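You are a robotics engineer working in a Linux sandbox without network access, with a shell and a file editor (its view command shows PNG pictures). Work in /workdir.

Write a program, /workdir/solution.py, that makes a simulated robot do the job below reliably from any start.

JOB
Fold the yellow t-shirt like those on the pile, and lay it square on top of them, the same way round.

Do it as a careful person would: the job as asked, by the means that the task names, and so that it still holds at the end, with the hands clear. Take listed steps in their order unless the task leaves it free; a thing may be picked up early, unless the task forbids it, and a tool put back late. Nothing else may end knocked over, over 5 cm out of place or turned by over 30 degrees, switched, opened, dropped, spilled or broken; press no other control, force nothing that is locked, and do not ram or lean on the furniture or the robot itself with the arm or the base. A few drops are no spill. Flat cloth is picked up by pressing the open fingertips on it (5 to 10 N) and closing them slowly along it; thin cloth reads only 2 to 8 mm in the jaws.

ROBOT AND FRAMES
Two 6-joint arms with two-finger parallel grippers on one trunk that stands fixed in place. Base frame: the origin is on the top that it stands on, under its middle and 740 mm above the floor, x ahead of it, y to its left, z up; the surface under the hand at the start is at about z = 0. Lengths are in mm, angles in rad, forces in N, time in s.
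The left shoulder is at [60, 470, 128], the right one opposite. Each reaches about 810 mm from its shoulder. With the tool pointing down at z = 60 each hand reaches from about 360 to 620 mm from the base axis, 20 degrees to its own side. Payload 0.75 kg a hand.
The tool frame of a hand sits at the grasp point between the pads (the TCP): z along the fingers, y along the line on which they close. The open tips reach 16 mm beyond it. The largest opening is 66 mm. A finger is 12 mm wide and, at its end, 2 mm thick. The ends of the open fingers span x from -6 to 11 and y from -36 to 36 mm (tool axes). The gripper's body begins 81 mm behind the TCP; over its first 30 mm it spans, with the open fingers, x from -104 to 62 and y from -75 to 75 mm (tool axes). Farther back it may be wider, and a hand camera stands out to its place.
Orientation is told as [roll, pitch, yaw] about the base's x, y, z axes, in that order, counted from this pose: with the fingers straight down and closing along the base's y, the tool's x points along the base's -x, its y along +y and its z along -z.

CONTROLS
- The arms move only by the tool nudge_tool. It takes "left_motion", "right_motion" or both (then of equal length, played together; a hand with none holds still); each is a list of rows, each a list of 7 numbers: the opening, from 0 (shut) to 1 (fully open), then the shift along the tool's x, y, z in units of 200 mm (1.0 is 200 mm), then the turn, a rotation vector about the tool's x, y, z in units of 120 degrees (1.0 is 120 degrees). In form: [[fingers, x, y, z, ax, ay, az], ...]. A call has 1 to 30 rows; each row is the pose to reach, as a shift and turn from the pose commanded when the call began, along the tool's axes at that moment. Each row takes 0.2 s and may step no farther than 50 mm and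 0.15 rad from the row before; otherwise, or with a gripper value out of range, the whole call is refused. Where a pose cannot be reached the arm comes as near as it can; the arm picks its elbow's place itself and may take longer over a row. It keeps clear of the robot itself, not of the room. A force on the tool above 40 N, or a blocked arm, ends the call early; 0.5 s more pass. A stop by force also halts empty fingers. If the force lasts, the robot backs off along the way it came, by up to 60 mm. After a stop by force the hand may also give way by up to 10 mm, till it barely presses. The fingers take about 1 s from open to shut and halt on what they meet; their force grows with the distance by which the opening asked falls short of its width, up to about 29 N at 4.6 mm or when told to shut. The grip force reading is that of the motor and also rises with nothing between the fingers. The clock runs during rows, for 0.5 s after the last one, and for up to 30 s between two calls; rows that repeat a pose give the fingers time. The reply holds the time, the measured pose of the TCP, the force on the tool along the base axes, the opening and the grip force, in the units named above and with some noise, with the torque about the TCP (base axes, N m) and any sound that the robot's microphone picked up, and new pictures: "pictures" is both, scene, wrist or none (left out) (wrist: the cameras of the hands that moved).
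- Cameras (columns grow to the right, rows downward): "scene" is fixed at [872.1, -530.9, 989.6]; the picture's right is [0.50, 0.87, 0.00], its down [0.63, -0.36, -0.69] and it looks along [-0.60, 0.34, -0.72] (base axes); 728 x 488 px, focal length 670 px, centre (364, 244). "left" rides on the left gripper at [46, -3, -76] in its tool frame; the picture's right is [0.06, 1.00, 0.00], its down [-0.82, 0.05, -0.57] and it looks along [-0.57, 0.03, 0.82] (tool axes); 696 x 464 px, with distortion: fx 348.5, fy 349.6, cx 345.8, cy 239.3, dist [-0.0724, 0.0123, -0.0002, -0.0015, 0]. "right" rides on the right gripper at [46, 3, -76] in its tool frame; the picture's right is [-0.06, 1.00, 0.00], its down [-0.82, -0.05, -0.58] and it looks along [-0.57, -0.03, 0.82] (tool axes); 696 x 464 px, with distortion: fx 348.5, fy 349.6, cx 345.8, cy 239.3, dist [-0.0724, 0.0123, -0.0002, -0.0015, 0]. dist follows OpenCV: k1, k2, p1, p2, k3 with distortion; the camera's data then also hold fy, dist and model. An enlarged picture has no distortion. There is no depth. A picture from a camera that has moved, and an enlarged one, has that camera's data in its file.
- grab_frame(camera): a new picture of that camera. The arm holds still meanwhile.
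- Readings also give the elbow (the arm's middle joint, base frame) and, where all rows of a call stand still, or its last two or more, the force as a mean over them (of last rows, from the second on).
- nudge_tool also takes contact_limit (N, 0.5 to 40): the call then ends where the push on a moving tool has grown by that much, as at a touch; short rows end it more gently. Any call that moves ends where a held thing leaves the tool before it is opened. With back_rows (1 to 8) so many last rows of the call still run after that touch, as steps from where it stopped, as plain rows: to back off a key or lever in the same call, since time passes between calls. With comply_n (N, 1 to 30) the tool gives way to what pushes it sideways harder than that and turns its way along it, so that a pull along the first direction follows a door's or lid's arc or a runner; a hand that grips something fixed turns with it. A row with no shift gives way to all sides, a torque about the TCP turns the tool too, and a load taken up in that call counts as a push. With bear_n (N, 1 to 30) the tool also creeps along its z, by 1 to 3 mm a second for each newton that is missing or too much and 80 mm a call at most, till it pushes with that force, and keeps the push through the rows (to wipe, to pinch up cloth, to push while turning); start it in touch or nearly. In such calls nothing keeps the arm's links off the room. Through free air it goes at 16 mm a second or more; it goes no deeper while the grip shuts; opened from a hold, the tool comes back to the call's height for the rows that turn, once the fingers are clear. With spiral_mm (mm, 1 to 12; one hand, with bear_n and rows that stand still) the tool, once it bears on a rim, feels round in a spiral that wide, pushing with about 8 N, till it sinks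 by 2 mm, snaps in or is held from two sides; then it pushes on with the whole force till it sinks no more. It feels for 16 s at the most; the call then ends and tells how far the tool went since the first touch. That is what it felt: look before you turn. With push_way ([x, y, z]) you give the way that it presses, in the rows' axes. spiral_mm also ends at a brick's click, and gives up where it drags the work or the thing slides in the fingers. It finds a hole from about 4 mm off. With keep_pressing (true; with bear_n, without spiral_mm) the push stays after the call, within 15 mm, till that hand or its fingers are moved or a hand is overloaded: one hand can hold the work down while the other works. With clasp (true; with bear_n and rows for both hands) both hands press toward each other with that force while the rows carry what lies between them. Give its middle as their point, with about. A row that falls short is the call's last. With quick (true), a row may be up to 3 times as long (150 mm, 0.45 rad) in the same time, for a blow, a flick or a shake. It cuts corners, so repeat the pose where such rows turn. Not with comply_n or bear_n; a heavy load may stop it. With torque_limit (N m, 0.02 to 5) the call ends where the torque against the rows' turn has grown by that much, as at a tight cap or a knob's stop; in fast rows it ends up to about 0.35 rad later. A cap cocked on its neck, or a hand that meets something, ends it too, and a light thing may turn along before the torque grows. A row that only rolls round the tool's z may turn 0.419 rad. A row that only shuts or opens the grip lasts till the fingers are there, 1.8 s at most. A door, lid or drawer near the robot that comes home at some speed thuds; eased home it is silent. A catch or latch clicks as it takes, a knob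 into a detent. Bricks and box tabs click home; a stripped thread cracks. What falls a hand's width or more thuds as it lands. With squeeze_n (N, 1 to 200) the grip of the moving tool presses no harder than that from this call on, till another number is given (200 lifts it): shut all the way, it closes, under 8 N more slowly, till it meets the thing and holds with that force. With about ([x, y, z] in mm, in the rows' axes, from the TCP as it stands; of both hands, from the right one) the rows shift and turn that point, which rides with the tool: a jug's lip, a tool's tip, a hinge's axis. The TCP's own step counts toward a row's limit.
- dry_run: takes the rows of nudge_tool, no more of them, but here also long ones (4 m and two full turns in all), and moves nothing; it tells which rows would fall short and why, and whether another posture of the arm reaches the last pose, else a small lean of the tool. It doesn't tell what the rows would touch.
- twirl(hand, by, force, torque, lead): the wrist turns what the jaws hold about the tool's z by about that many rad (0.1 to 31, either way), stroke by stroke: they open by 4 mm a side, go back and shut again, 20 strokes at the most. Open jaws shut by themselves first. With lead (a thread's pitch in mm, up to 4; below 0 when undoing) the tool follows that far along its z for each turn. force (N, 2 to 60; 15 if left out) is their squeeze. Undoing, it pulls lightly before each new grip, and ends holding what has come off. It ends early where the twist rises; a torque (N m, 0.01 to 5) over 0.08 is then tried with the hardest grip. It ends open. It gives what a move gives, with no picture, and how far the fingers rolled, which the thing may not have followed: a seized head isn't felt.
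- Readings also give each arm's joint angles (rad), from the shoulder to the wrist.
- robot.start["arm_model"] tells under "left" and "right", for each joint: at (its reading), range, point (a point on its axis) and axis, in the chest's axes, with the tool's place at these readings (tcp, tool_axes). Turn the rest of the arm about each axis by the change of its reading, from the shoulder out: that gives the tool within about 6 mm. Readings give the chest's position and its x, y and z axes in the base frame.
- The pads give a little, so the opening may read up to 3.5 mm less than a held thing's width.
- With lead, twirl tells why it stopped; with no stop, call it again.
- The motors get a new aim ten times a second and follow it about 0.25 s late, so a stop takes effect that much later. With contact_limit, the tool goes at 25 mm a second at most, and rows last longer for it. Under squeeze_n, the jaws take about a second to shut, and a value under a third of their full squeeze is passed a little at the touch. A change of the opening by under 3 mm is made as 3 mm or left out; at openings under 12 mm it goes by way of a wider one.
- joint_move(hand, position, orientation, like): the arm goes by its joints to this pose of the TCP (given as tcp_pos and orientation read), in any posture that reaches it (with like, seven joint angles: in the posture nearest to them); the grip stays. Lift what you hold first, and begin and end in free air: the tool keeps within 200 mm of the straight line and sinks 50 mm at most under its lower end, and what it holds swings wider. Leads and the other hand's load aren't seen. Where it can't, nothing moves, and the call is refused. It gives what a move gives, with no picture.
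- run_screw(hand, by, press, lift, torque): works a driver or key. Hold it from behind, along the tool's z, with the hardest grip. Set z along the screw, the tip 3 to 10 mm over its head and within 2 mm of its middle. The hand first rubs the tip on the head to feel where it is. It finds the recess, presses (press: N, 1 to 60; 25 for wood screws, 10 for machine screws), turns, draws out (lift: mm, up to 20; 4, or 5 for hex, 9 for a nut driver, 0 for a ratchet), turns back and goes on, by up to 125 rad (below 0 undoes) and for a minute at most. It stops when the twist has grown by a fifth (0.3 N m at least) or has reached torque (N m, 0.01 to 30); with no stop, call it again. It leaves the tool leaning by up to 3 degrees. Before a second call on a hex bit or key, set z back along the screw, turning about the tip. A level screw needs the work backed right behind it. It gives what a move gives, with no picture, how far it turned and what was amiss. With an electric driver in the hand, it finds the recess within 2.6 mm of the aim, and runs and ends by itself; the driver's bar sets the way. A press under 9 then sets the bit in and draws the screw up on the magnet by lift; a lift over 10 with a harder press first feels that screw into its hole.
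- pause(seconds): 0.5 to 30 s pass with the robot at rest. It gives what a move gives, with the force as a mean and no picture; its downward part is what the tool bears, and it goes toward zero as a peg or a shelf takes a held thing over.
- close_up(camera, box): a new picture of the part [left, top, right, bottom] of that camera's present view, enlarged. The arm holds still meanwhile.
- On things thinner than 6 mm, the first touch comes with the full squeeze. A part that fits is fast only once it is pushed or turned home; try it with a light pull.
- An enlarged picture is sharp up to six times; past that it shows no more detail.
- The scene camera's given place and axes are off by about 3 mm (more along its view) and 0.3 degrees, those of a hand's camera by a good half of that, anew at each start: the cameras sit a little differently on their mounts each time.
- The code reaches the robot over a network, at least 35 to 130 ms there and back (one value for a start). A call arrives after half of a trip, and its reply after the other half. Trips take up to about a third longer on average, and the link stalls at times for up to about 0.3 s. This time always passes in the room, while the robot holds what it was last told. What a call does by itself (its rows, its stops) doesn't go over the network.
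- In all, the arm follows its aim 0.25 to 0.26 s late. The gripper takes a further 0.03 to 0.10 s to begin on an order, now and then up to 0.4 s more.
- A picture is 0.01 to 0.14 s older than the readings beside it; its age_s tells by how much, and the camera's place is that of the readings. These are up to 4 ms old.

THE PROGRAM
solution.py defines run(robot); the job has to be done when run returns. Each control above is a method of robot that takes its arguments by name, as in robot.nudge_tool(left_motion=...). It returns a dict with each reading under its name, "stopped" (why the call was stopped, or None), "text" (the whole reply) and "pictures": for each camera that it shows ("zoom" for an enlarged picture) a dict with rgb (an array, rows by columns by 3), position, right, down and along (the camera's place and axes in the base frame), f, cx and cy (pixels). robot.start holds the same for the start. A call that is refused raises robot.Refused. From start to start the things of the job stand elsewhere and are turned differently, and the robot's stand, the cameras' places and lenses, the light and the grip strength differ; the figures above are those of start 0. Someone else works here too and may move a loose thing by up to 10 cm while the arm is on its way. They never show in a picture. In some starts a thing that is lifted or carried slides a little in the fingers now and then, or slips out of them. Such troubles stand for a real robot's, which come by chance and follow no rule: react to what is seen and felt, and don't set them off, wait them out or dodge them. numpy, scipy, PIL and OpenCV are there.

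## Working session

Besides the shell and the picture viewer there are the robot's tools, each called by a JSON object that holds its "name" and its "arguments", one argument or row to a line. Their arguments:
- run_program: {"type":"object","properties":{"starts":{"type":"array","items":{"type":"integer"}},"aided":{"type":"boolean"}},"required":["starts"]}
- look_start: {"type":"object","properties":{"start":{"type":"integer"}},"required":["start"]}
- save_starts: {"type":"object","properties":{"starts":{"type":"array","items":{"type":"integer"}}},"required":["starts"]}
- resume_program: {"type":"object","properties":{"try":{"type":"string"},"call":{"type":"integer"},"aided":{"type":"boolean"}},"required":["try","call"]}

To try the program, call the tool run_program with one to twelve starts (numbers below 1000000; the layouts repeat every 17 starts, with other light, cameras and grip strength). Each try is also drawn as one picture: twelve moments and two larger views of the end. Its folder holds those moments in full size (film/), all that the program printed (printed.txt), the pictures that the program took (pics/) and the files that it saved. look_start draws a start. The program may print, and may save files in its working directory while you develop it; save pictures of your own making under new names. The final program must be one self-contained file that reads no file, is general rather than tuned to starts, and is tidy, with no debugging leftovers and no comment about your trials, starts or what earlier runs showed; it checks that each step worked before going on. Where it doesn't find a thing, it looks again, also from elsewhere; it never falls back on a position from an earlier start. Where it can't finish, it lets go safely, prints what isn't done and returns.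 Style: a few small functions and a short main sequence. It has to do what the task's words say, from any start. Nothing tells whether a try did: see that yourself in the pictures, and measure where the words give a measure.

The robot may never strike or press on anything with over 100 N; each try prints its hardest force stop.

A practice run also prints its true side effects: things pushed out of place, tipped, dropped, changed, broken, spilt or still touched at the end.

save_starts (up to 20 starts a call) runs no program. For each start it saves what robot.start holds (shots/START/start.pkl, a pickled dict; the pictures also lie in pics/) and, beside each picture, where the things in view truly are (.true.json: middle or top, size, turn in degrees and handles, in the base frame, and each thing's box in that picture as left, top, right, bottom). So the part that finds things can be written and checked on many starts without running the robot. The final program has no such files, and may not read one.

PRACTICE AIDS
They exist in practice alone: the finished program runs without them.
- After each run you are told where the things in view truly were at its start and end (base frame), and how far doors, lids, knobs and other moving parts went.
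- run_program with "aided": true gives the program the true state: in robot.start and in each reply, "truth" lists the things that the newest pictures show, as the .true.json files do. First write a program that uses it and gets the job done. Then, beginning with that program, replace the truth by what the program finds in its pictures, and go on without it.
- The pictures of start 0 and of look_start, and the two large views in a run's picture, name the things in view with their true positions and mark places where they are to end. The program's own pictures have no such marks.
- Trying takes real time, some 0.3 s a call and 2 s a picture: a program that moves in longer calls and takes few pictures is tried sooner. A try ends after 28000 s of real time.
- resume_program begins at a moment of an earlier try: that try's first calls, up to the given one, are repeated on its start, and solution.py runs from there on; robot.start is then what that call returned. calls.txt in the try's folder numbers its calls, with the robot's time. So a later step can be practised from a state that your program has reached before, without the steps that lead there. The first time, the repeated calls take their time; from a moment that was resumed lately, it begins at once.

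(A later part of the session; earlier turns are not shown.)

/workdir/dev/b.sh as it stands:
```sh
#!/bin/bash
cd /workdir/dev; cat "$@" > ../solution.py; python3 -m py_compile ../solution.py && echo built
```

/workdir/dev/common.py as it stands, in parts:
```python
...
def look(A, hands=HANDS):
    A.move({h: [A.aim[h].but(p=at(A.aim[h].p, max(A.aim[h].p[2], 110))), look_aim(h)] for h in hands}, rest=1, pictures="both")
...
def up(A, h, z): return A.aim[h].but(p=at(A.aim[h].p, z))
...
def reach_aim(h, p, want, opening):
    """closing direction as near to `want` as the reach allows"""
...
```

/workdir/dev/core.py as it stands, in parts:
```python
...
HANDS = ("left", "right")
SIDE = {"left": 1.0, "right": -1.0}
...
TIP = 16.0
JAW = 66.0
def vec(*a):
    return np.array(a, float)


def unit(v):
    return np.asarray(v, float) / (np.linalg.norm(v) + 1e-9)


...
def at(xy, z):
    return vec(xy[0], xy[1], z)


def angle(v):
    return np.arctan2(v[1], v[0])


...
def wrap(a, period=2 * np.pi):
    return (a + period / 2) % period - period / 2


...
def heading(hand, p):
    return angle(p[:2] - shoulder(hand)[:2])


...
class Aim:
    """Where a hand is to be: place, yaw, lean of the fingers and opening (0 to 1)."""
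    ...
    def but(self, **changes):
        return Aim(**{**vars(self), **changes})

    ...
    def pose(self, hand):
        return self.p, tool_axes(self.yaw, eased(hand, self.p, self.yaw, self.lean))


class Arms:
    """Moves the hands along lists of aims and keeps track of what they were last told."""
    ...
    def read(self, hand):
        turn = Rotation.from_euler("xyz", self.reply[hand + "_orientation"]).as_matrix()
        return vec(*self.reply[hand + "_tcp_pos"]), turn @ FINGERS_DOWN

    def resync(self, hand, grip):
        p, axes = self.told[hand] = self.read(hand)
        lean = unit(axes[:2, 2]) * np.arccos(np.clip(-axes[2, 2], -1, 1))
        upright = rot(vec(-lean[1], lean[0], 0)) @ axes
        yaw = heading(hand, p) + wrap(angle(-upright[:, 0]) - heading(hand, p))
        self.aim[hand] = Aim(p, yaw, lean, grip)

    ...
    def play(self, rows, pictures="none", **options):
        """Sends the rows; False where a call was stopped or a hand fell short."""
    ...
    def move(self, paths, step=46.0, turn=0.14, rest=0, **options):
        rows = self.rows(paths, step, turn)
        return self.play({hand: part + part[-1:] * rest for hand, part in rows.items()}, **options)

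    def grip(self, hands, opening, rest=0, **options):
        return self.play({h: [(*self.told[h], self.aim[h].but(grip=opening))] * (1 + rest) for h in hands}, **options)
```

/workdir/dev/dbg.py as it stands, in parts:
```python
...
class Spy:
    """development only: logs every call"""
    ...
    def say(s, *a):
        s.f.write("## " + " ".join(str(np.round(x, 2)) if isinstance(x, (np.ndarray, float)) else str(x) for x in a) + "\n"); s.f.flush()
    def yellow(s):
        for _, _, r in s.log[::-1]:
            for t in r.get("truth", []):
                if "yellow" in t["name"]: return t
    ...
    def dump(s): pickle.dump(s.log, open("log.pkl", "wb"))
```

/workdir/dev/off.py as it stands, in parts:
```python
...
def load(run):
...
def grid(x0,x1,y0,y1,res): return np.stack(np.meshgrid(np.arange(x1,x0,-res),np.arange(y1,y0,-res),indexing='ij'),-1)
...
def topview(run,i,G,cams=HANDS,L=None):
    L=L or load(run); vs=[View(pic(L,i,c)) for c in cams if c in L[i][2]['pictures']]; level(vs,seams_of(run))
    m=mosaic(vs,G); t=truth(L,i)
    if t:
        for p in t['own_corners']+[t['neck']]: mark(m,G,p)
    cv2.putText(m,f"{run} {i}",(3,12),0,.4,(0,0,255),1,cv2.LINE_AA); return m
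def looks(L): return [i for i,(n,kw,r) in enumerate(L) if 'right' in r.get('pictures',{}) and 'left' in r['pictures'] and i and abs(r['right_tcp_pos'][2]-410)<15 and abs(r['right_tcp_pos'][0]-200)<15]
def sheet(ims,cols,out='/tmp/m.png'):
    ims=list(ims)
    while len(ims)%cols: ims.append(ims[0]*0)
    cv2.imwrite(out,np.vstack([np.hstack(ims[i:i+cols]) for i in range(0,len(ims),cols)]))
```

```bash
cd /workdir/dev; cat e4.py; echo ------; cat e5.py; echo ------; cat e6.py; echo -----; cat off.py; echo ----; cat mont.py; ls ../tries 2>/dev/null; ls ..
```

```text
def look_aim(h): return Aim(vec(200, 200 * SIDE[h], 410), -0.25 * SIDE[h], grip=1.0)
def look(A, hands=HANDS):
    A.move({h: [A.aim[h].but(p=at(A.aim[h].p, max(A.aim[h].p[2], 130))), look_aim(h)] for h in hands}, rest=1, pictures="both")
def pinch_aim(h, p, close_dir, opening):
    yaw = heading(h, p) + wrap(angle(close_dir) - np.pi / 2 - heading(h, p), np.pi)
    for t in np.arange(0, 1.0, 0.05):
        a = Aim(at(p, TIP), yaw, t * way(yaw), opening)
        if all(reachable(h, at(p, z), tool_axes(a.yaw, a.lean)) for z in (10, 60)): return a
    return a
def pinch(A, aims):
    A.move({h: [a.but(p=at(a.p, 110), grip=1.0), a.but(p=at(a.p, 50), grip=1.0)] for h, a in aims.items()}, pictures="wrist")
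    for h in aims: A.told[h] = (A.read(h)[0], A.told[h][1])
    A.move({h: [a.but(p=at(a.p, 22))] for h, a in aims.items()})
    A.play({h: [(*A.told[h], A.aim[h])] * 3 for h in aims}, bear_n=7)
    A.grip(aims, 0.0, rest=1, bear_n=7, pictures="wrist")
    for h in aims:
        A.told[h] = (A.read(h)[0] - vec(0, 0, 4), A.told[h][1]); A.aim[h] = A.aim[h].but(p=A.told[h][0])
def shake(A, hands, d, n=2):
    rows = {h: [(A.told[h][0] + s * d, A.told[h][1], A.aim[h]) for s in (-1, 0) * n + (0,)] for h in hands}
    A.play(rows, quick=True)
def tail(A, h, p, c):
    d = unit((c - p)[:2]); pinch(A, {h: pinch_aim(h, p[:2] + 20 * d, way(angle(d) + np.pi / 2), 0.7)})
def hang_drag(A, S):
    h = "left"; a = A.aim[h]; top = vec(330, 20, 630)
    A.move({h: [a.but(p=at(a.p, 120)), Aim(top, heading(h, top))]}, pictures="scene")
    shake(A, [h], vec(0, 0, 110))
    A.move({h: [Aim(vec(330, -40, 540), heading(h, top)), Aim(vec(320, 250, 170), heading(h, top)), Aim(vec(310, 480, 35), -1.3)]}, pictures="scene")
def run(robot):
    S = Spy(robot); A = Arms(S)
    try:
        look(A); y = S.yellow(); c = vec(*y["centre"]); K = np.array(y["own_corners"])
        tail(A, "left", K[3], c); hang_drag(A, S); A.grip(["left"], 1.0); look(A)
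        y = S.yellow(); K = np.array(y["own_corners"]); i = np.argmin(K[:, 1]); S.say("tail", i)
        tail(A, "left", K[i], vec(*y["centre"])); hang_drag(A, S); look(A, ["right"])
        y = S.yellow(); K = np.array(y["own_corners"]); j = np.argmin(K[:, 1]); S.say("tail", j)
        tail(A, "right", K[j], vec(*y["centre"]))
        D = np.linalg.norm(A.read("left")[0] - A.read("right")[0]); S.say("D", D)
        def both(x, z, w=D): return {h: Aim(vec(x, 30 + SIDE[h] * w / 2, z), -1.57 * SIDE[h], way(-1.57 * SIDE[h]) * 0.4) for h in HANDS}
        def path(*st): return {h: [s[h] for s in st] for h in HANDS}
        A.move(path({h: A.aim[h].but(p=at(A.aim[h].p, 100)) for h in HANDS}, both(400, 450)), pictures="both")
        shake(A, HANDS, vec(0, 0, 100))
        A.move(path(both(560, 400), both(330, 120), both(210, 30)), pictures="scene")
        A.grip(HANDS, 1.0); look(A)
        y = S.yellow(); K = np.array(y["own_corners"]); c = vec(*y["centre"]); s = K[2:][np.argsort(-K[2:, 1])]
        aims = {}
        for h, p in zip(HANDS, s):
            d = unit((c - p)[:2]); aims[h] = pinch_aim(h, p[:2] + 20 * d, way(angle(d) + np.pi / 2), 0.7)
        pinch(A, aims)
        A.move(path({h: A.aim[h].but(p=at(A.aim[h].p, 100)) for h in HANDS}, both(400, 500, 400)), pictures="both")
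        for w in (430, 460, 490):
            A.move(path(both(400, 500, w)), rest=2, pictures="both")
            if A.reply["left_mean force"][1] < -9: break
        shake(A, HANDS, vec(0, 0, 100))
        A.move(path(both(600, 470, w), both(330, 120, w), both(190, 30, w)), pictures="scene")
        A.grip(HANDS, 1.0); look(A)
    finally: S.dump()
------
def run(robot):
    S = Spy(robot); A = Arms(S)
    try:
        hem, sl, neck, across, along = shape(S)
        pinch(A, {h: pinch_aim(h, hem[h] + 14 * along - 16 * SIDE[h] * across, along, 0.6) for h in HANDS})
        w = np.linalg.norm(A.read("left")[0] - A.read("right")[0])
        def both(h, x, z): return Aim(vec(x, 40 + SIDE[h] * w / 2, z), -1.57 * SIDE[h], way(-1.57 * SIDE[h]) * 0.15)
        A.move({h: [up(A, h, 80), both(h, 400, 300), both(h, 450, 480), both(h, 630, 470)] for h in HANDS}, pictures="both")
        A.move({h: [both(h, 600, 410), both(h, 290, 90), both(h, 215, 26)] for h in HANDS}, step=35, pictures="scene")
        A.grip(HANDS, 0.6); look(A)
        A.move({h: [Aim(vec(300, 130 * SIDE[h] + 40, 380), -0.25 * SIDE[h], grip=1.0)] for h in HANDS}, rest=1, pictures="both")
    finally: S.dump()
------
def run(robot):
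    S = Spy(robot); A = Arms(S)
    try:
        yc = 42
        for s, sleeve, hem in ((1, vec(492, 248), vec(232, 192)), (-1, vec(500, -160), vec(236, -106))):
            own, other = HANDS[::s]; line = yc + s * 92
            aims = {own: reach_aim(own, sleeve, vec(0, 1), 0.6), other: reach_aim(other, hem, vec(0, 1), 0.6)}
            S.say(*[vars(a) for a in aims.values()])
            pinch2(A, aims)
            paths = {}
            for h, p in ((own, sleeve), (other, hem)):
                d = abs(p[1] - line); paths[h] = arc(A, h, vec(p[0], line - s * (d - 10)), 30, 0.75 * d)
            A.move(paths, step=25, pictures="scene")
            A.grip(HANDS, 0.5); look(A)
        ends = {h: vec(235, yc + SIDE[h] * 70) for h in HANDS}
        pinch2(A, {h: reach_aim(h, ends[h], vec(1, 0), 0.7) for h in HANDS})
        A.move({h: arc(A, h, vec(575, ends[h][1]), 36, 130) for h in HANDS}, step=30, pictures="both")
        A.grip(HANDS, 0.5); look(A)
    finally: S.dump()
-----
exec(open('/workdir/dev/core.py').read()); exec(open('/workdir/dev/vision.py').read())
import pickle,time,glob,os,sys
np.set_printoptions(precision=1,suppress=True,linewidth=200)
def load(run):
    run='/workdir/runs/'+run if not run.startswith('/') else run
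    L=pickle.load(open(run+'/log.pkl','rb'))
    n=sorted({int(os.path.basename(f)[:3]) for f in glob.glob(run+'/pics/*.png')}); k=0
    for _,_,r in L:
        if r.get('pictures'):
            for c,p in r['pictures'].items(): p['file']=f"{run}/pics/{n[k]:03d}_{c}.png"
            k+=1
    return L
def pic(L,i,c):
    p=dict(L[i][2]['pictures'][c]); p['rgb']=cv2.imread(p['file'])[...,::-1].copy(); return p
def seams_of(run):
    s=int(run.split('start')[-1])%17; d=pickle.load(open(f'/workdir/shots/{s}/start.pkl','rb'))
    se=find_seams(View(d['pictures']['scene'])); return level([View(d['pictures'][c]) for c in HANDS],se,True)
def grid(x0,x1,y0,y1,res): return np.stack(np.meshgrid(np.arange(x1,x0,-res),np.arange(y1,y0,-res),indexing='ij'),-1)
def mosaic(views,G,z=4):
    acc=np.zeros((*G.shape[:2],3)); w=np.zeros(G.shape[:2])
    for v in views:
        ok=cv2.erode(((v.kind!=DARK)&(v.kind!=0)).astype(np.uint8)|cv2.morphologyEx(((v.kind!=DARK)&(v.kind!=0)).astype(np.uint8),cv2.MORPH_CLOSE,disc(3)),disc(2))
        k=v.plan(ok,z,G)*(np.linalg.norm(np.dstack([G,0*G[...,0]])-v.place,axis=2)/500)**-8+1e-9*v.plan(ok*0+1,z,G)
        acc+=v.plan(v.rgb,z,G,cv2.INTER_LINEAR)*k[...,None]; w+=k
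    return (acc/np.maximum(w,1e-12)[...,None])[...,::-1].astype(np.uint8).copy()
def truth(L,i):
    for _,_,r in L[i::-1]:
        for t in r.get('truth',[]):
            if 'yellow' in t['name']: return t
def mark(m,G,p,col=(0,0,255),r=3):
    res=G[0,0,0]-G[1,0,0]; cv2.circle(m,(int(round((G[0,0,1]-p[1])/res)),int(round((G[0,0,0]-p[0])/res))),r,col,1,cv2.LINE_AA)
def topview(run,i,G,cams=HANDS,L=None):
    L=L or load(run); vs=[View(pic(L,i,c)) for c in cams if c in L[i][2]['pictures']]; level(vs,seams_of(run))
    m=mosaic(vs,G); t=truth(L,i)
    if t:
        for p in t['own_corners']+[t['neck']]: mark(m,G,p)
    cv2.putText(m,f"{run} {i}",(3,12),0,.4,(0,0,255),1,cv2.LINE_AA); return m
def looks(L): return [i for i,(n,kw,r) in enumerate(L) if 'right' in r.get('pictures',{}) and 'left' in r['pictures'] and i and abs(r['right_tcp_pos'][2]-410)<15 and abs(r['right_tcp_pos'][0]-200)<15]
def sheet(ims,cols,out='/tmp/m.png'):
    ims=list(ims)
    while len(ims)%cols: ims.append(ims[0]*0)
    cv2.imwrite(out,np.vstack([np.hstack(ims[i:i+cols]) for i in range(0,len(ims),cols)]))
----
import sys,cv2,numpy as np,glob,os
def mont(files,cols,scale,out='/tmp/m.png'):
    ims=[]
    if os.path.exists(out): os.remove(out)
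    files=[f for f in files if not isinstance(f,str) or os.path.exists(f)]
    for f in files:
        m=cv2.imread(f) if isinstance(f,str) else f
        w,h=int(728*scale),int(488*scale)
        s=min(w/m.shape[1],h/m.shape[0])
        m=cv2.resize(m,None,fx=s,fy=s,interpolation=cv2.INTER_AREA)[:h,:w]
        c=np.zeros((h,w,3),np.uint8); c[:m.shape[0],:m.shape[1]]=m
        if isinstance(f,str): cv2.putText(c,os.path.basename(f)[:-4],(4,14),0,.5,(0,0,255),1,cv2.LINE_AA)
        ims.append(c)
    while len(ims)%cols: ims.append(ims[0]*0)
    cv2.imwrite(out,np.vstack([np.hstack(ims[i:i+cols]) for i in range(0,len(ims),cols)]))
if __name__=='__main__':
    mont(sys.argv[3:],int(sys.argv[1]),float(sys.argv[2]))
__pycache__
dev
pics
runs
shots
solution.py
start0
```

```bash
cd /workdir; ls runs; ls start0/pics; cat shots/0/pics/*scene.true.json | head -c 3000; rm -f /tmp/m.png
```

```text
002_start9
003_start13
004_start0
004_start13
004_start14
004_start9
005_start13
006_start1
006_start15
006_start16
006_start3
006_start6
006_start9
007_start9
008_start9
000_left.json
000_left.png
000_right.json
000_right.png
000_scene.json
000_scene.png
{"time_s": 0.0, "things": [{"name": "yellow t-shirt", "centre": [262.0, -155.0, 22.0], "corners": [[323.0, -228.0, 17.0], [327.0, -65.0, 11.0], [147.0, -97.0, 5.0], [185.0, -236.0, 15.0]], "top_z": 65.0, "own_corners": [[236.0, -204.0, 3.0], [261.0, -148.0, 2.0], [325.0, -184.0, 1.0], [156.0, -91.0, 2.0]], "lies_open": 0.22, "neck": [276.0, -99.0, 2.0], "box": [319, 278, 442, 378]}, {"name": "folded green t-shirt", "centre": [321.0, -485.0, 31.0], "size": [189.0, 229.0, 21.0], "yaw": -89.0, "tilt": 0, "foot_top_z": [21.0, 42.0], "box": [143, 368, 293, 488]}, {"name": "folded white t-shirt", "centre": [320.0, -493.0, 10.0], "size": [189.0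, 229.0, 21.0], "yaw": -91.0, "tilt": 0, "foot_top_z": [-2.0, 22.0], "box": [143, 419, 286, 488]}]}
```

View /workdir/start0/pics/000_scene.png

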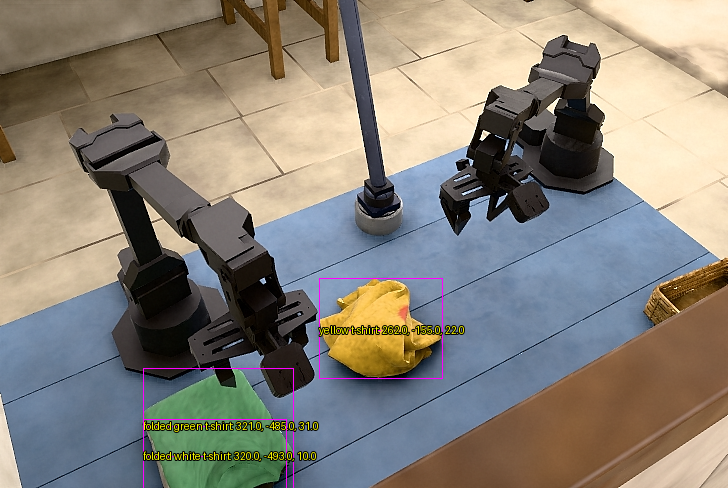

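```bash
cd /workdir/dev; rm -f /tmp/m.png; cat > /tmp/a.py <<'E'
exec(open('/workdir/dev/off.py').read())
import json
for s in range(17):
    T={}
    for f in glob.glob(f'/workdir/shots/{s}/pics/*.true.json'):
        for t in json.load(open(f))['things']: T[t['name']]=t
    print(s,[(k[:12],np.round(v['centre'][:2]).astype(int).tolist(),v.get('yaw'),v.get('size') if 'bask' in k else '') for k,v in T.items() if 'white' not in k])
G=grid(100,740,-400,500,3.0); ims=[]
for s in (1,3,6,9,15,16):
    run=f'006_start{s}'; L=load(run); lk=looks(L); print(run,lk)
    row=[topview(run,i,G,L=L) for i in lk][:5]
    ims+=row+[row[0]*0]*(5-len(row))
sheet(ims,5)
E
python3 /tmp/a.py
```

```text
0 [('yellow t-shi', [262, -155], None, ''), ('folded green', [321, -485], -89.0, '')]
1 [('yellow t-shi', [349, 70], None, ''), ('folded green', [371, -285], -89.0, '')]
2 [('yellow t-shi', [309, -148], None, ''), ('folded green', [321, -485], -89.0, '')]
3 [('yellow t-shi', [286, -7], None, ''), ('folded green', [321, -335], -89.0, '')]
4 [('yellow t-shi', [271, -46], None, ''), ('folded green', [321, -385], -89.0, '')]
5 [('yellow t-shi', [363, -119], None, ''), ('folded green', [321, -485], -89.0, '')]
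6 [('yellow t-shi', [347, 53], None, ''), ('folded green', [321, -335], -89.0, '')]
7 [('yellow t-shi', [311, -46], None, ''), ('folded green', [321, -335], -89.0, ''), ('wicker baske', [590, 530], -6.0, [250.0, 200.0, 70.0])]
8 [('yellow t-shi', [348, -79], None, ''), ('folded green', [371, -485], -89.0, '')]
9 [('yellow t-shi', [260, 65], None, ''), ('folded green', [321, -335], -89.0, '')]
10 [('yellow t-shi', [296, -108], None, ''), ('folded green', [321, -435], -89.0, '')]
11 [('yellow t-shi', [339, -167], None, ''), ('folded green', [371, -485], -89.0, '')]
12 [('yellow t-shi', [381, -156], None, ''), ('wicker baske', [640, 380], -6.0, [250.0, 200.0, 70.0]), ('folded green', [371, -485], -89.0, '')]
13 [('yellow t-shi', [367, -168], None, ''), ('folded green', [321, -485], -89.0, ''), ('wicker baske', [590, 380], -6.0, [250.0, 200.0, 70.0])]
14 [('yellow t-shi', [329, -153], None, ''), ('folded green', [321, -485], -89.0, ''), ('wicker baske', [590, 380], -6.0, [250.0, 200.0, 70.0])]
15 [('yellow t-shi', [313, 64], None, ''), ('folded green', [321, -335], -89.0, '')]
16 [('yellow t-shi', [386, -5], None, ''), ('folded green', [321, -335], -89.0, '')]
006_start1 [1, 10, 27, 39]
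006_start3 [1, 10, 27, 39]
006_start6 [1, 10, 27, 39]
006_start9 [1, 10, 27, 39]
006_start15 [1, 10, 28, 38]
006_start16 [1, 10, 27, 39]
```

View /tmp/m.png

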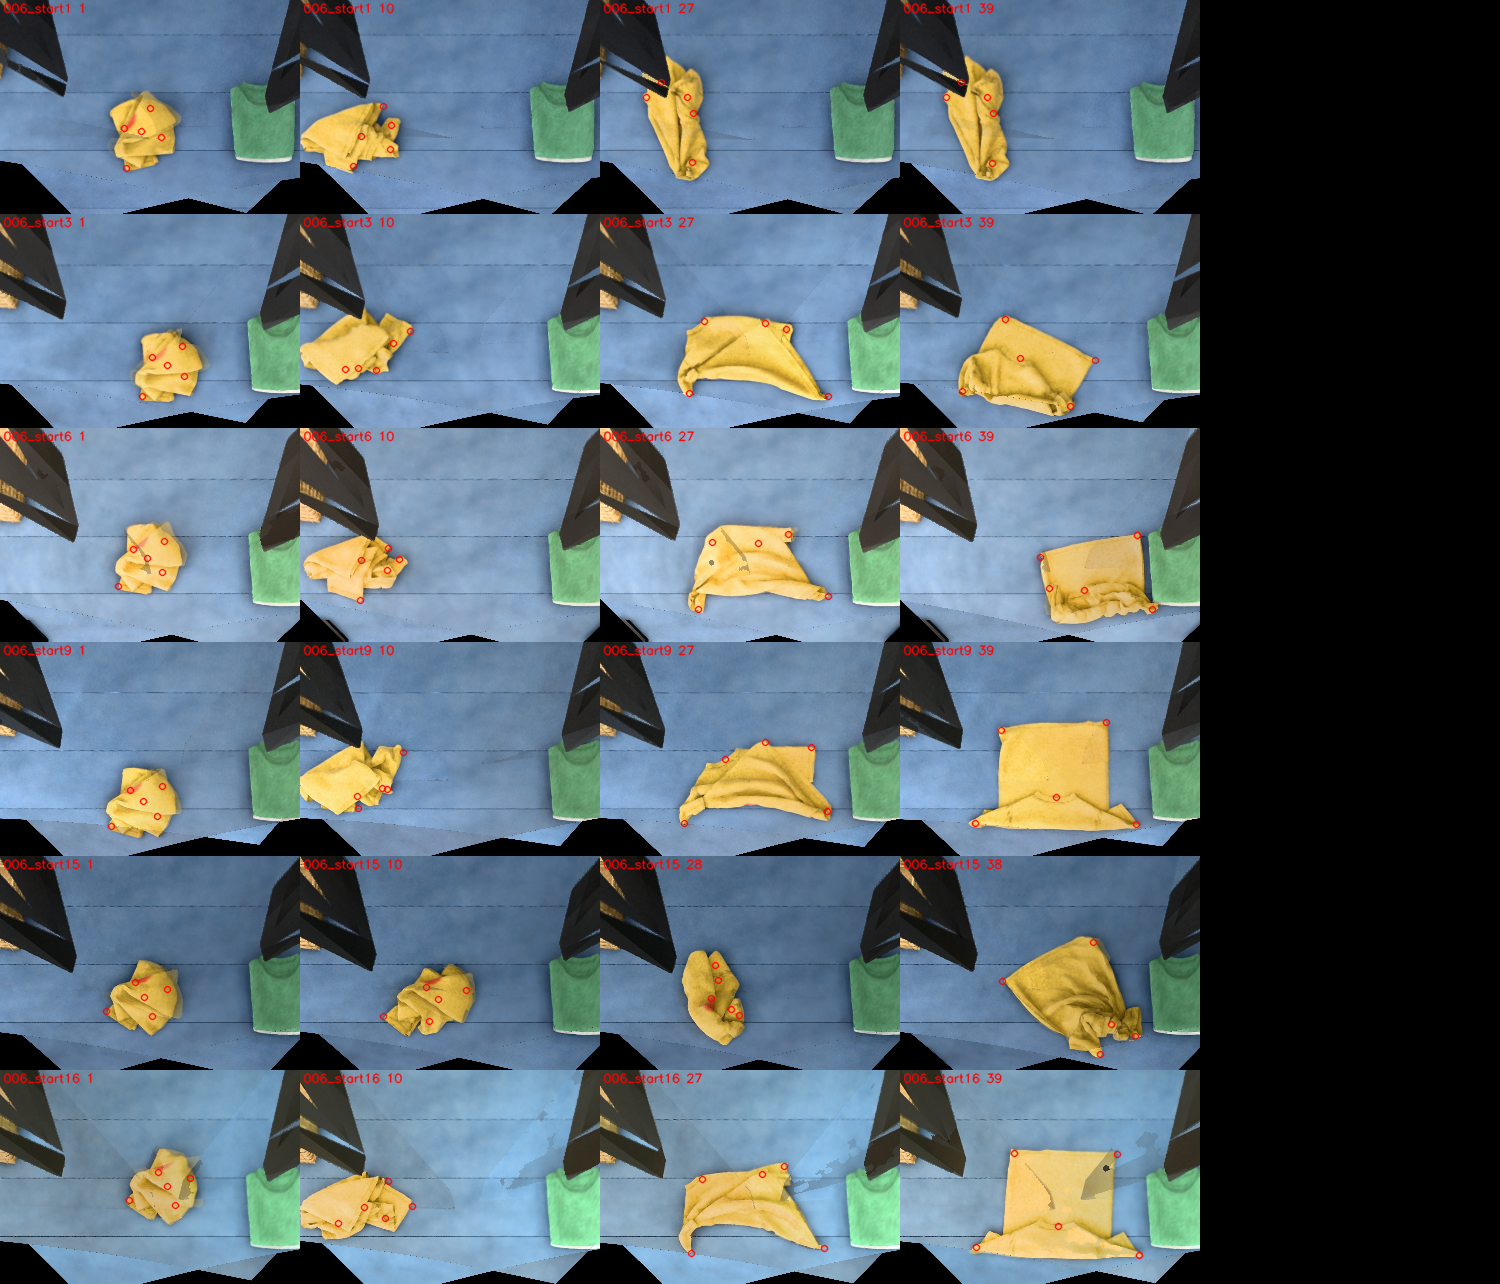

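```bash
cd /workdir/runs; grep -v "^      Y" 006_start9/log.txt | cut -c1-230 | sed -n 1,48p; python3 - <<'E'
import pickle
L=pickle.load(open('/workdir/runs/006_start9/log.pkl','rb'))
print(L[33][2].keys()); print(L[33][2]['text'])
E
```

```text
0 start t=0.0 w=0
1 nudge t=2.0 w=5 | l6 [201, 199, 407] F[2, -3, 3] g66.0/0 | r6 [200, -199, 408] F[2, 5, 7] g66.0/0 pictures=both
2 nudge t=4.5 w=9 | l9 [203, 148, 56] F[0, 0, 1] g66.0/0 pictures=wrist
3 nudge t=5.9 w=17 | l1 [202, 148, 23] F[1, -1, 10] g45.9/0
4 nudge t=7.1 w=24 | l3 [202, 148, 23] F[0, 0, 10] g45.9/0 bear_n=7
5 nudge t=13.0 w=68 | l2 [206, 150, 23] F[2, 2, 8] g6.6/16 pictures=wrist bear_n=7
6 nudge t=17.6 w=100 | l19 [322, 21, 626] F[3, -4, 7] g5.1/33 pictures=scene
7 nudge t=20.8 w=117 | l5 [321, 21, 629] F[-4, 7, -12] g5.1/33 quick=True
8 nudge t=26.1 w=156 | l23 [306, 478, 37] F[2, -1, 3] g4.8/33 pictures=scene
9 nudge t=27.7 w=167 | l1 [306, 478, 35] F[2, 0, 2] g66.0/0
10 nudge t=31.1 w=177 | l13 [199, 203, 408] F[1, 1, -1] g66.0/0 | r13 [199, -200, 408] F[-1, 0, -2] g66.0/0 pictures=both
## tail 2
11 nudge t=33.8 w=180 | l10 [401, 207, 56] F[1, -1, 3] g66.0/0 pictures=wrist
12 nudge t=34.7 w=183 | l1 [401, 207, 21] F[2, -2, 1] g45.9/0
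13 nudge t=36.0 w=194 | l3 [402, 206, 19] F[0, 1, 16] g45.9/0 bear_n=7
14 nudge t=41.8 w=250 | l2 [402, 205, 19] F[0, -1, 9] g4.2/9 pictures=wrist bear_n=7
15 nudge t=46.6 w=302 | l19 [330, 21, 622] F[4, -5, 7] g4.2/9 pictures=scene
16 nudge t=49.6 w=322 | l5 [320, 30, 626] F[-3, 6, -10] g4.2/10 quick=True
17 nudge t=54.9 w=375 | l23 [312, 479, 37] F[1, 0, 2] g4.2/9 pictures=scene
18 nudge t=55.9 w=388 | r2 [198, -202, 410] F[0, 0, -2] g66.0/0 pictures=both
## tail 0
19 nudge t=59.5 w=428 | r14 [359, 83, 58] F[1, 2, 2] g66.0/0 pictures=wrist
20 nudge t=60.4 w=437 | r1 [360, 84, 23] F[2, 1, 3] g45.9/0
21 nudge t=61.7 w=455 | r3 [360, 85, 22] F[-4, -8, 6] g46.2/0 bear_n=7
22 nudge t=67.6 w=529 | r2 [356, 90, 22] F[-6, -8, 9] g6.3/5 pictures=wrist bear_n=7
## D 391.96
23 nudge t=71.0 w=573 | l13 [400, 230, 447] F[-5, 3, -7] g4.2/9 | r13 [405, -172, 433] F[9, 5, 9] g5.7/4 pictures=both
24 nudge t=73.9 w=595 | l5 [402, 229, 446] F[-7, 3, -11] g4.2/9 | r5 [402, -176, 439] F[-8, -4, -9] g5.7/4 quick=True
25 nudge t=78.4 w=638 | l17 [212, 227, 30] F[5, -4, -1] g4.2/9 | r17 [211, -164, 28] F[3, 4, -1] g3.3/34 pictures=scene
26 nudge t=80.9 w=661 | l1 [212, 227, 30] F[-1, 0, 0] g65.7/0 | r1 [210, -164, 28] F[-2, 0, 0] g66.0/0
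27 nudge t=84.4 w=679 | l14 [198, 199, 411] F[-1, 6, -8] g66.0/0 | r14 [198, -203, 407] F[-1, -2, -6] g66.0/0 pictures=both
28 nudge t=88.4 w=686 | l16 [204, 225, 58] F[0, -2, 2] g66.0/0 | r16 [410, -116, 55] F[1, 0, 2] g66.0/0 pictures=wrist
29 nudge t=89.3 w=689 | l1 [207, 231, 22] F[0, -1, 2] g45.9/0 | r1 [413, -115, 21] F[0, 0, 2] g45.9/0
30 nudge t=90.6 w=702 | l3 [208, 231, 19] F[0, 1, 11] g45.9/0 | r3 [414, -114, 19] F[0, 0, 13] g46.5/2 bear_n=7
31 nudge t=96.4 w=756 | l2 [211, 232, 19] F[2, 0, 9] g2.1/34 | r2 [414, -114, 18] F[-1, -2, 8] g3.6/4 pictures=wrist bear_n=7
32 nudge t=100.0 w=788 | l14 [398, 235, 492] F[-1, 0, -4] g2.1/33 | r14 [403, -174, 485] F[0, 1, -3] g3.3/4 pictures=both
33 nudge t=101.3 w=799 | l3 [399, 248, 496] F[3, -2, 2] g2.1/33 | r3 [400, -189, 496] F[-2, 0, -4] g3.3/3 pictures=both
34 nudge t=102.6 w=809 | l3 [396, 263, 501] F[-6, 0, -10] g2.1/33 | r3 [398, -204, 499] F[-4, -3, -8] g3.3/4 pictures=both
35 nudge t=103.9 w=817 | l3 [398, 275, 500] F[1, -2, 0] g2.1/33 | r3 [400, -217, 499] F[2, 1, 2] g3.3/3 pictures=both
36 nudge t=107.2 w=830 | l5 [395, 276, 501] F[-6, 0, -12] g2.1/33 | r5 [398, -215, 503] F[-6, -1, -10] g3.3/4 quick=True
37 nudge t=112.1 w=853 | l21 [192, 271, 31] F[3, -3, 0] g2.1/33 | r21 [191, -215, 30] F[2, 5, -2] g2.4/32 pictures=scene
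38 nudge t=114.2 w=862 | l1 [192, 272, 31] F[0, 1, -2] g65.7/0 | r1 [192, -215, 29] F[0, 0, -1] g65.7/0
39 nudge t=117.7 w=868 | l14 [196, 204, 411] F[-2, 5, -7] g65.7/0 | r14 [198, -203, 411] F[-2, -4, -7] g65.7/0 pictures=both
dict_keys(['stopped', 'text', 'time_s', 'left_tcp_pos', 'left_orientation', 'left_wrist_force', 'left_mean force', 'left_torque', 'left_finger_gap', 'left_grasp_force', 'left_joint angles', 'left_elbow', 'right_tcp_pos', 'right_orientation', 'right_wrist_force', 'right_mean force', 'right_torque', 'right_finger_gap', 'right_grasp_force', 'right_joint angles', 'right_elbow', "left joints allow a turn about the tool's z of", "right joints allow a turn about the tool's z of", 'chest position', 'chest axes', 'truth', 'pictures'])
time_s: 101.3
left_tcp_pos: [399.4, 247.5, 496.1]
left_orientation: [0.4, -0.628, -1.69]
left_wrist_force: [3.1, -2.3, 1.6]
left_mean force: [0.99, -1.28, -1.21]
left_torque: [-0.02, -0.06, 0.08]
left_finger_gap: 2.1
left_grasp_force: 33.0
left_joint angles: [0.368, 0.133, 0.0, 0.578, 0.457, 1.805, -0.939]
left_elbow: [152.1, 433.9, 417.0]
right_tcp_pos: [399.7, -189.4, 495.7]
right_orientation: [-0.452, -0.708, 1.736]
right_wrist_force: [-1.8, 0.4, -4.4]
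right_mean force: [-2.56, -0.75, -5.51]
right_torque: [0.02, -0.09, -0.09]
right_finger_gap: 3.3
right_grasp_force: 3.1
right_joint angles: [0.504, 0.152, 0.0, 0.611, 0.421, 1.646, -0.869]
right_elbow: [150.9, -419.9, 416.0]
left joints allow a turn about the tool's z of: [2.094, -4.014]
right joints allow a turn about the tool's z of: [3.84, -2.094]
chest position: [-0.0, 0.1, 127.9]
chest axes: [[1.0, 0.0, 0.0], [0.0, 1.0, 0.0], [0.0, 0.0, 1.0]]
```

```bash
cd /workdir/dev; rm -f /tmp/m.png; cat > /tmp/a.py <<'E'
exec(open('/workdir/dev/off.py').read())
G=grid(150,700,-260,340,1.2)
L=load('008_start9'); L7=load('007_start9'); print(looks(L7),looks(L))
ims=[topview('007_start9',looks(L7)[-1],G,L=L7)]+[topview('008_start9',i,G,L=L) for i in (7,14)]
sheet(ims,3)
E
python3 /tmp/a.py; cat ../runs/008_start9/calls.txt | tail -25 | cut -c1-150
```

```text
[8] [7, 14, 21]
45 139.8 s nudge_tool
46 141.3 s nudge_tool
47 144.6 s nudge_tool
48 146.4 s nudge_tool
49 149.5 s nudge_tool
50 150.6 s nudge_tool
51 152.4 s nudge_tool
52 158.1 s nudge_tool
53 161.2 s nudge_tool
54 163.5 s nudge_tool
55 166.8 s nudge_tool
56 169.9 s nudge_tool
57 170.8 s nudge_tool
58 172.4 s nudge_tool
59 178.0 s nudge_tool
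60 181.2 s nudge_tool
61 182.4 s nudge_tool
62 186.0 s nudge_tool
63 189.0 s nudge_tool
64 190.6 s nudge_tool
65 191.7 s nudge_tool
66 193.2 s nudge_tool
67 197.0 s nudge_tool
68 198.3 s nudge_tool
69 202.0 s nudge_tool
```

View /tmp/m.png

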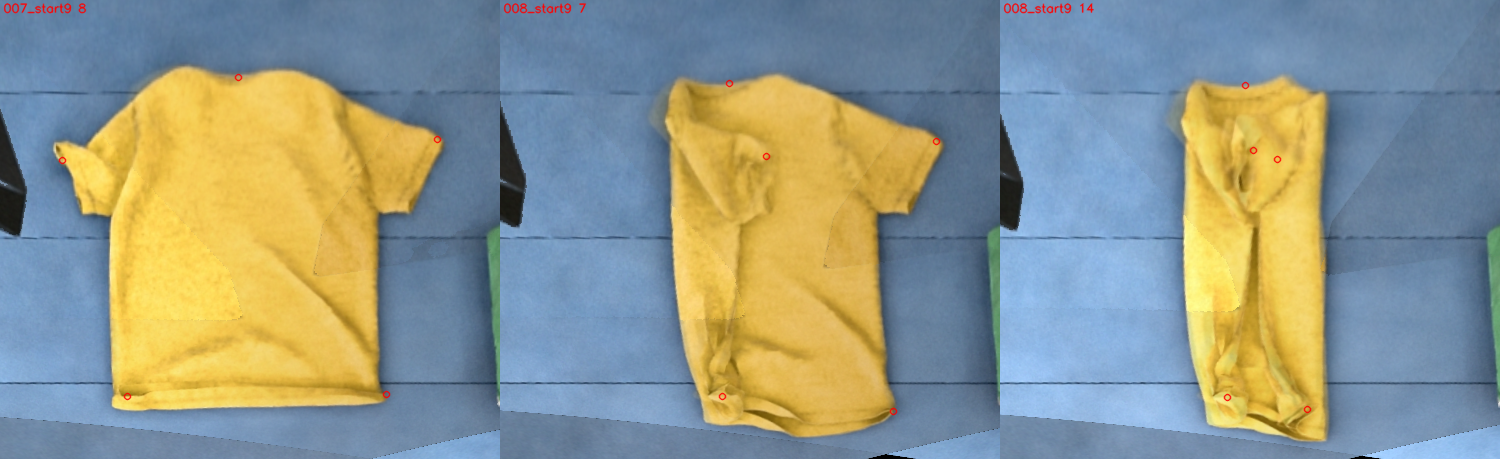

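```bash
cd /workdir/dev
grep "^      Y" ../runs/008_start9/log.txt | cut -c1-140 | tail -12; grep "^      Y" ../runs/007_start9/log.txt | tail -1
cat > variant.py <<'E'
import os
def variant():
    try:
        for k in range(99):
            try: os.mkdir(f"/workdir/dev/lock/{k}"); return k
            except FileExistsError: pass
    except Exception as e:
        print("no lock", e); return int(time.time() * 1000) % 3
E
cat > e7.py <<'E'
def perp(v): return vec(-v[1], v[0])
def grip_aim(h, p, across, opening, lean=(0, 0), near=None):
    near = heading(h, p) if near is None else near
    return Aim(at(p, TIP), near + wrap(angle(across) - np.pi / 2 - near, np.pi), lean, opening)
def tips_z(a, h):
    axes = a.pose(h)[1]; return TIP * -axes[2, 2] + abs(axes[2, 1]) * (a.grip * JAW / 2 + 2) + abs(axes[2, 0]) * 6
def take(A, aims, force=6, z=0):
    A.move({h: [a.but(p=at(a.p, max(110, z + 70))), a.but(p=at(a.p, z + 45))] for h, a in aims.items()}, pictures="wrist")
    for h in aims: A.told[h] = (A.read(h)[0] - vec(0, 0, 3), A.told[h][1])
    A.move({h: [a.but(p=at(a.p, z + tips_z(a, h) + 3))] for h, a in aims.items()})
    A.play({h: [(*A.told[h], A.aim[h])] * 2 for h in aims}, bear_n=force)
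    A.grip(aims, 0.0, pictures="wrist")
    for h in aims:
        A.told[h] = (A.read(h)[0] - vec(0, 0, 6), A.told[h][1]); A.aim[h] = A.aim[h].but(p=A.told[h][0])
def arc2(A, h, end, z_end, height, lean, n=8):
    a = A.aim[h]; out = []
    for t in np.arange(1, n + 1) / n:
        s = (1 - np.cos(np.pi * t)) / 4 + t / 2
        out.append(a.but(p=at(a.p[:2] + s * (end - a.p[:2]), a.p[2] + t * (z_end - a.p[2]) + height * abs(np.sin(np.pi * t)) ** 0.8), lean=a.lean + s * (lean - a.lean)))
    return out
def look2(A):
    A.move({h: [A.aim[h].but(p=at(A.aim[h].p, max(A.aim[h].p[2], 110))), Aim(vec(230, 70 + 170 * SIDE[h], 400), -0.2 * SIDE[h], grip=1.0)] for h in HANDS}, rest=1, pictures="both")
def drop(A, hands, forward, V, opening=0.3):
    A.grip(hands, opening)
    if V == 0: return
    A.move({h: [A.aim[h].but(p=A.aim[h].p + at(forward * 28, 2 if V == 1 else 12))] for h in hands}, step=15)
def green(S):
    for _, _, r in S.log[::-1]:
        for t in r.get("truth", []):
            if "green" in t["name"]: return t
def run(robot):
    S = Spy(robot); A = Arms(S); V = variant() % 3; S.say("variant", V); print("variant", V, time.time())
    try:
        look(A); K = np.array(S.yellow()["own_corners"])[:, :2]
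        hem = K[:2][np.argmax(K[:2, 1])]; sl = K[2:][np.argmax(K[2:, 1])]
        u = unit(sl - hem); n = -perp(u)
        take(A, {"left": grip_aim("left", sl - 14 * u + 12 * n, n, 0.55, near=-2.2), "right": grip_aim("right", hem + 8 * u + 10 * n, n, 0.55, near=0.3)})
        w = np.linalg.norm(A.read("left")[0] - A.read("right")[0]); S.say("w", w, A.aim["left"].yaw, A.aim["right"].yaw)
        yl = A.aim["left"].yaw + np.pi / 2 - angle(u); yr = A.aim["right"].yaw + np.pi / 2 - angle(u); S.say(yl, yr)
        def both(h, x, z, lean=0.4): return Aim(vec(x, 80 + SIDE[h] * w / 2, z), yl if h == "left" else yr, vec(0, -SIDE[h] * lean))
        A.move({h: [up(A, h, 120), up(A, h, 300), both(h, 400, 530)] for h in HANDS}, pictures="both")
        for k in range(2):
            A.play({"right": [(*A.told["right"], A.aim["right"])] * 10}, bear_n=2 + V, push_way=list(map(float, A.told["right"][1].T @ vec(0, -1, 0))))
            A.resync("right", 0.0); S.say("taut", np.linalg.norm(A.read("left")[0] - A.read("right")[0]))
        w = np.linalg.norm(A.read("left")[0] - A.read("right")[0]) - 8
        A.move({h: [both(h, 660, 520)] for h in HANDS}, step=30, rest=4, pictures="both")
        A.move({h: [both(h, 600, 450), both(h, 260, 90), both(h, 170, 24, 0.0)] for h in HANDS}, step=(30, 45, 20)[V], pictures="scene")
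        drop(A, HANDS, vec(-1, 0), V); look2(A)
        y = S.yellow(); K = np.array(y["own_corners"])[:, :2]; neck = vec(*y["neck"])[:2]
        o = K[:2].mean(0); a = unit(neck - o); b = -perp(a); S.say("frame", o, a, np.linalg.norm(neck - o))
        for s in (-1, 1):
            K = np.array(S.yellow()["own_corners"])[:, :2]
            hem = K[:2][np.argmax(s * K[:2] @ b)]; sl = K[2:][np.argmax(s * K[2:] @ b)]
            spots = {"left": sl - 25 * a - s * 18 * b, "right": hem + 22 * a - s * 5 * b}
            take(A, {h: grip_aim(h, p, b, (0.45, 0.45, 0.3)[V]) for h, p in spots.items()})
            paths = {}
            for h, p in spots.items():
                d = s * (p - o) @ b - (97 if h == "left" else (90, 82, 90)[V])
                paths[h] = arc2(A, h, p - s * b * (2 * d - 14), 28, 0.7 * d, s * b * (0, 0.6, 0.6)[V])
            A.move(paths, step=25, pictures="scene")
            drop(A, HANDS, -s * b, V); look2(A)
        L = np.linalg.norm(neck - o) + 10
        p = o + (25, 12, 12)[V] * a
        take(A, {"left": grip_aim("left", p, (b, a, a)[V], (1.0, 0.7, 0.6)[V])}, z=4)
        A.move({"left": arc2(A, "left", o + (L - 50) * a, 42, 140, -a * (0.0, 0.6, 0.6)[V])}, step=30, pictures="both")
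        drop(A, ["left"], a, V, 0.5); look2(A)
        C = np.array(S.yellow()["corners"])[:, :2]; e = C[np.argsort(C @ a)[:2]].mean(0); S.say("fold edge", e)
        lam = (0.7, 0.4, 0.7)[V]; h = "right"
        g = grip_aim(h, e, a, (1.0, 1.0, 0.7)[V], a * lam, near=0.0); axes = g.pose(h)[1]
        low = min((TIP * axes[:, 2] + k * (g.grip * JAW / 2 + 2) * axes[:, 1] for k in (-1, 1)), key=lambda t: t[2])
        def tip(d, z, grip=g.grip): return g.but(p=at(e + d * a, z) - low, grip=grip)
        A.move({h: [tip(-20, 90), tip(-20, 20)]}, pictures="wrist"); A.told[h] = (A.read(h)[0] - vec(0, 0, 2), A.told[h][1])
        A.move({h: [tip(-20, 3)]})
        A.play({h: [(*A.told[h], A.aim[h])] * 2}, bear_n=3, push_way=list(map(float, axes.T @ vec(0, 0, -1))))
        z0 = (A.read(h)[0] + low)[2]; S.say("table at", z0); A.told[h] = (A.read(h)[0] - vec(0, 0, 2), A.told[h][1])
        A.move({h: [tip((30, 10, 30)[V], z0 - 2)]}, step=12, pictures="both")
        p0 = A.aim[h].p; drop_by = (g.grip * JAW / 2 - 8) * np.sin(lam)
        A.move({h: [g.but(p=p0 - vec(0, 0, drop_by * (0.8, 0.8, 0.0)[V]), grip=0.25)]}, step=4)
        A.grip([h], 0.0, pictures="both")
        P = vec(*green(S)["centre"])[:2]; yaw = g.yaw + np.pi - angle(a)
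        def over(x, z, lean=0.0): return Aim(vec(x, P[1], z), yaw, vec(lean, 0))
        A.move({h: [A.aim[h].but(p=A.aim[h].p + at(a * 60, 110), lean=a * 0.3), A.aim[h].but(p=A.aim[h].p + at(a * 110, 270), lean=vec(0, 0))]}, step=30, pictures="both")
        A.move({h: [over(P[0] + 135, 300)], "left": [Aim(vec(330, 20, 300), -1.4, vec(0, -0.4), 1.0)]}, step=35, rest=3, pictures="both")
        A.move({h: [over(P[0] + 135, 235), over(P[0] - 30, 110), over(P[0] - 100, 68, (0, 0.25, 0.25)[V])]}, step=22, pictures="both")
        A.grip([h], 0.6); A.move({h: [A.aim[h].but(p=A.aim[h].p + vec(-20, 0, 15)), A.aim[h].but(p=A.aim[h].p + vec(-20, 0, 90), grip=1.0)]}, step=20)
        A.move({h: [Aim(vec(P[0] - 70, P[1], 300), 0, grip=1.0)]}, rest=1, pictures="both")
    finally: S.dump()
E
rm -rf lock; mkdir lock; ./b.sh core.py dbg.py variant.py common.py e7.py
```

```text
      Y [[208, -136, 11], [225, 73, 36], [513, 21, 22], [531, -183, 8], [600, 65, 3]] open 0.68 top 42
      Y [[226, -125, 9], [223, 67, 36], [511, 8, 22], [514, -184, 9], [599, 55, 2]] open 0.68 top 42
      Y [[224, -19, 15], [223, 68, 36], [509, 17, 18], [521, 27, 26], [597, 52, 2]] open 0.44 top 42
      Y [[216, -32, 16], [223, 67, 36], [508, 10, 18], [520, 32, 36], [598, 46, 2]] open 0.44 top 42
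      Y [[209, -29, 28], [223, 68, 36], [509, 8, 18], [520, 36, 40], [598, 46, 2]] open 0.44 top 42
      Y [[209, -29, 28], [223, 68, 36], [509, 8, 18], [520, 36, 40], [598, 46, 2]] open 0.44 top 42
      Y [[209, -29, 28], [223, 68, 36], [509, 8, 18], [520, 36, 40], [598, 46, 2]] open 0.44 top 42
      Y [[209, -29, 28], [223, 68, 36], [509, 8, 18], [520, 36, 40], [598, 46, 2]] open 0.44 top 42
      Y [[209, -29, 28], [223, 68, 36], [509, 8, 18], [520, 36, 40], [598, 46, 2]] open 0.44 top 42
      Y [[209, -29, 28], [223, 68, 36], [509, 8, 18], [520, 36, 40], [598, 46, 2]] open 0.44 top 42
      Y [[209, -29, 28], [223, 68, 36], [509, 8, 18], [520, 36, 40], [598, 46, 2]] open 0.44 top 42
      Y [[209, -29, 28], [223, 68, 36], [509, 8, 18], [520, 36, 40], [598, 46, 2]] open 0.44 top 42
      Y [[227, -123, 6], [225, 188, 15], [508, 265, 18], [533, -184, 8], [607, 54, 7]] open 0.87 top 34
built
```

```bash
cd /workdir/dev; python3 - <<'E'
s=open('e7.py').read()
s=s.replace('"right": grip_aim("right", hem + 8 * u + 10 * n, n, 0.55, near=0.3)','"right": reach_aim("right", hem + 4 * u + 14 * n, u, 0.6)')
s=s.replace('yr = A.aim["right"].yaw + np.pi / 2 - angle(u);','yr = np.pi / 2;')
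s=s.replace('80 + SIDE[h] * w / 2','110 + SIDE[h] * w / 2').replace('both(h, 170, 24, 0.0)','both(h, 176, 24, 0.0)')
open('e7.py','w').write(s)
E
./b.sh core.py dbg.py variant.py common.py e7.py
```

```text
built
```

{"name": "resume_program", "arguments": {
  "try": "007_start9",
  "call": 48,
  "aided": true
}}

```text
start 9: the program ran to its end; ended at 220 s after 45 calls; force stops 0; side effects: none; picture: runs/009_start9/film.png
truly, at the start (base frame, mm): yellow t-shirt middle [260.0, 65.0, 22.0], its own corners (two of the hem, then the upper outer ends) [[217.0, 30.0, 3.0], [263.0, 72.0, 2.0], [308.0, 14.0, 1.0], [189.0, 166.0, 2.0]], the middle of its top edge [296.0, 111.0, 2.0], 22% lying open; folded green t-shirt middle [321.0, -335.0, 31.0], turned -89.0 degrees; folded white t-shirt middle [320.0, -343.0, 10.0], turned -91.0 degrees
truly, at the end (base frame, mm): yellow t-shirt middle [629.0, 105.0, 23.0], its own corners (two of the hem, then the upper outer ends) [[561.0, -37.0, 15.0], [628.0, 161.0, 52.0], [662.0, 258.0, 17.0], [596.0, 51.0, 1.0]], the middle of its top edge [646.0, 223.0, 2.0], 23% lying open
variant 0 1798242600.8350065
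```

{"name": "resume_program", "arguments": {
  "try": "007_start9",
  "call": 48,
  "aided": true
}}

```text
start 9: the program ran to its end; ended at 259 s after 50 calls; force stops 2, the hardest at 40 N; side effects: none; picture: runs/010_start9/film.png
truly, at the start (base frame, mm): yellow t-shirt middle [260.0, 65.0, 22.0], its own corners (two of the hem, then the upper outer ends) [[217.0, 30.0, 3.0], [263.0, 72.0, 2.0], [308.0, 14.0, 1.0], [189.0, 166.0, 2.0]], the middle of its top edge [296.0, 111.0, 2.0], 22% lying open; folded green t-shirt middle [321.0, -335.0, 31.0], turned -89.0 degrees; folded white t-shirt middle [320.0, -343.0, 10.0], turned -91.0 degrees
truly, at the end (base frame, mm): yellow t-shirt middle [381.0, -274.0, 43.0], its own corners (two of the hem, then the upper outer ends) [[263.0, -391.0, 55.0], [257.0, -392.0, 51.0], [507.0, -199.0, 27.0], [432.0, -316.0, 7.0]], the middle of its top edge [491.0, -169.0, 2.0], 30% lying open; folded green t-shirt middle [321.0, -335.0, 31.0], turned -89.0 degrees; folded white t-shirt middle [320.0, -343.0, 10.0], turned -91.0 degrees
variant 1 1798242847.282593
```

```bash
ls /workdir/dev/lock; ls /workdir/runs
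```

```text
0
1
002_start9
003_start13
004_start0
004_start13
004_start14
004_start9
005_start13
006_start1
006_start15
006_start16
006_start3
006_start6
006_start9
007_start9
008_start9
009_start9
010_start9
```

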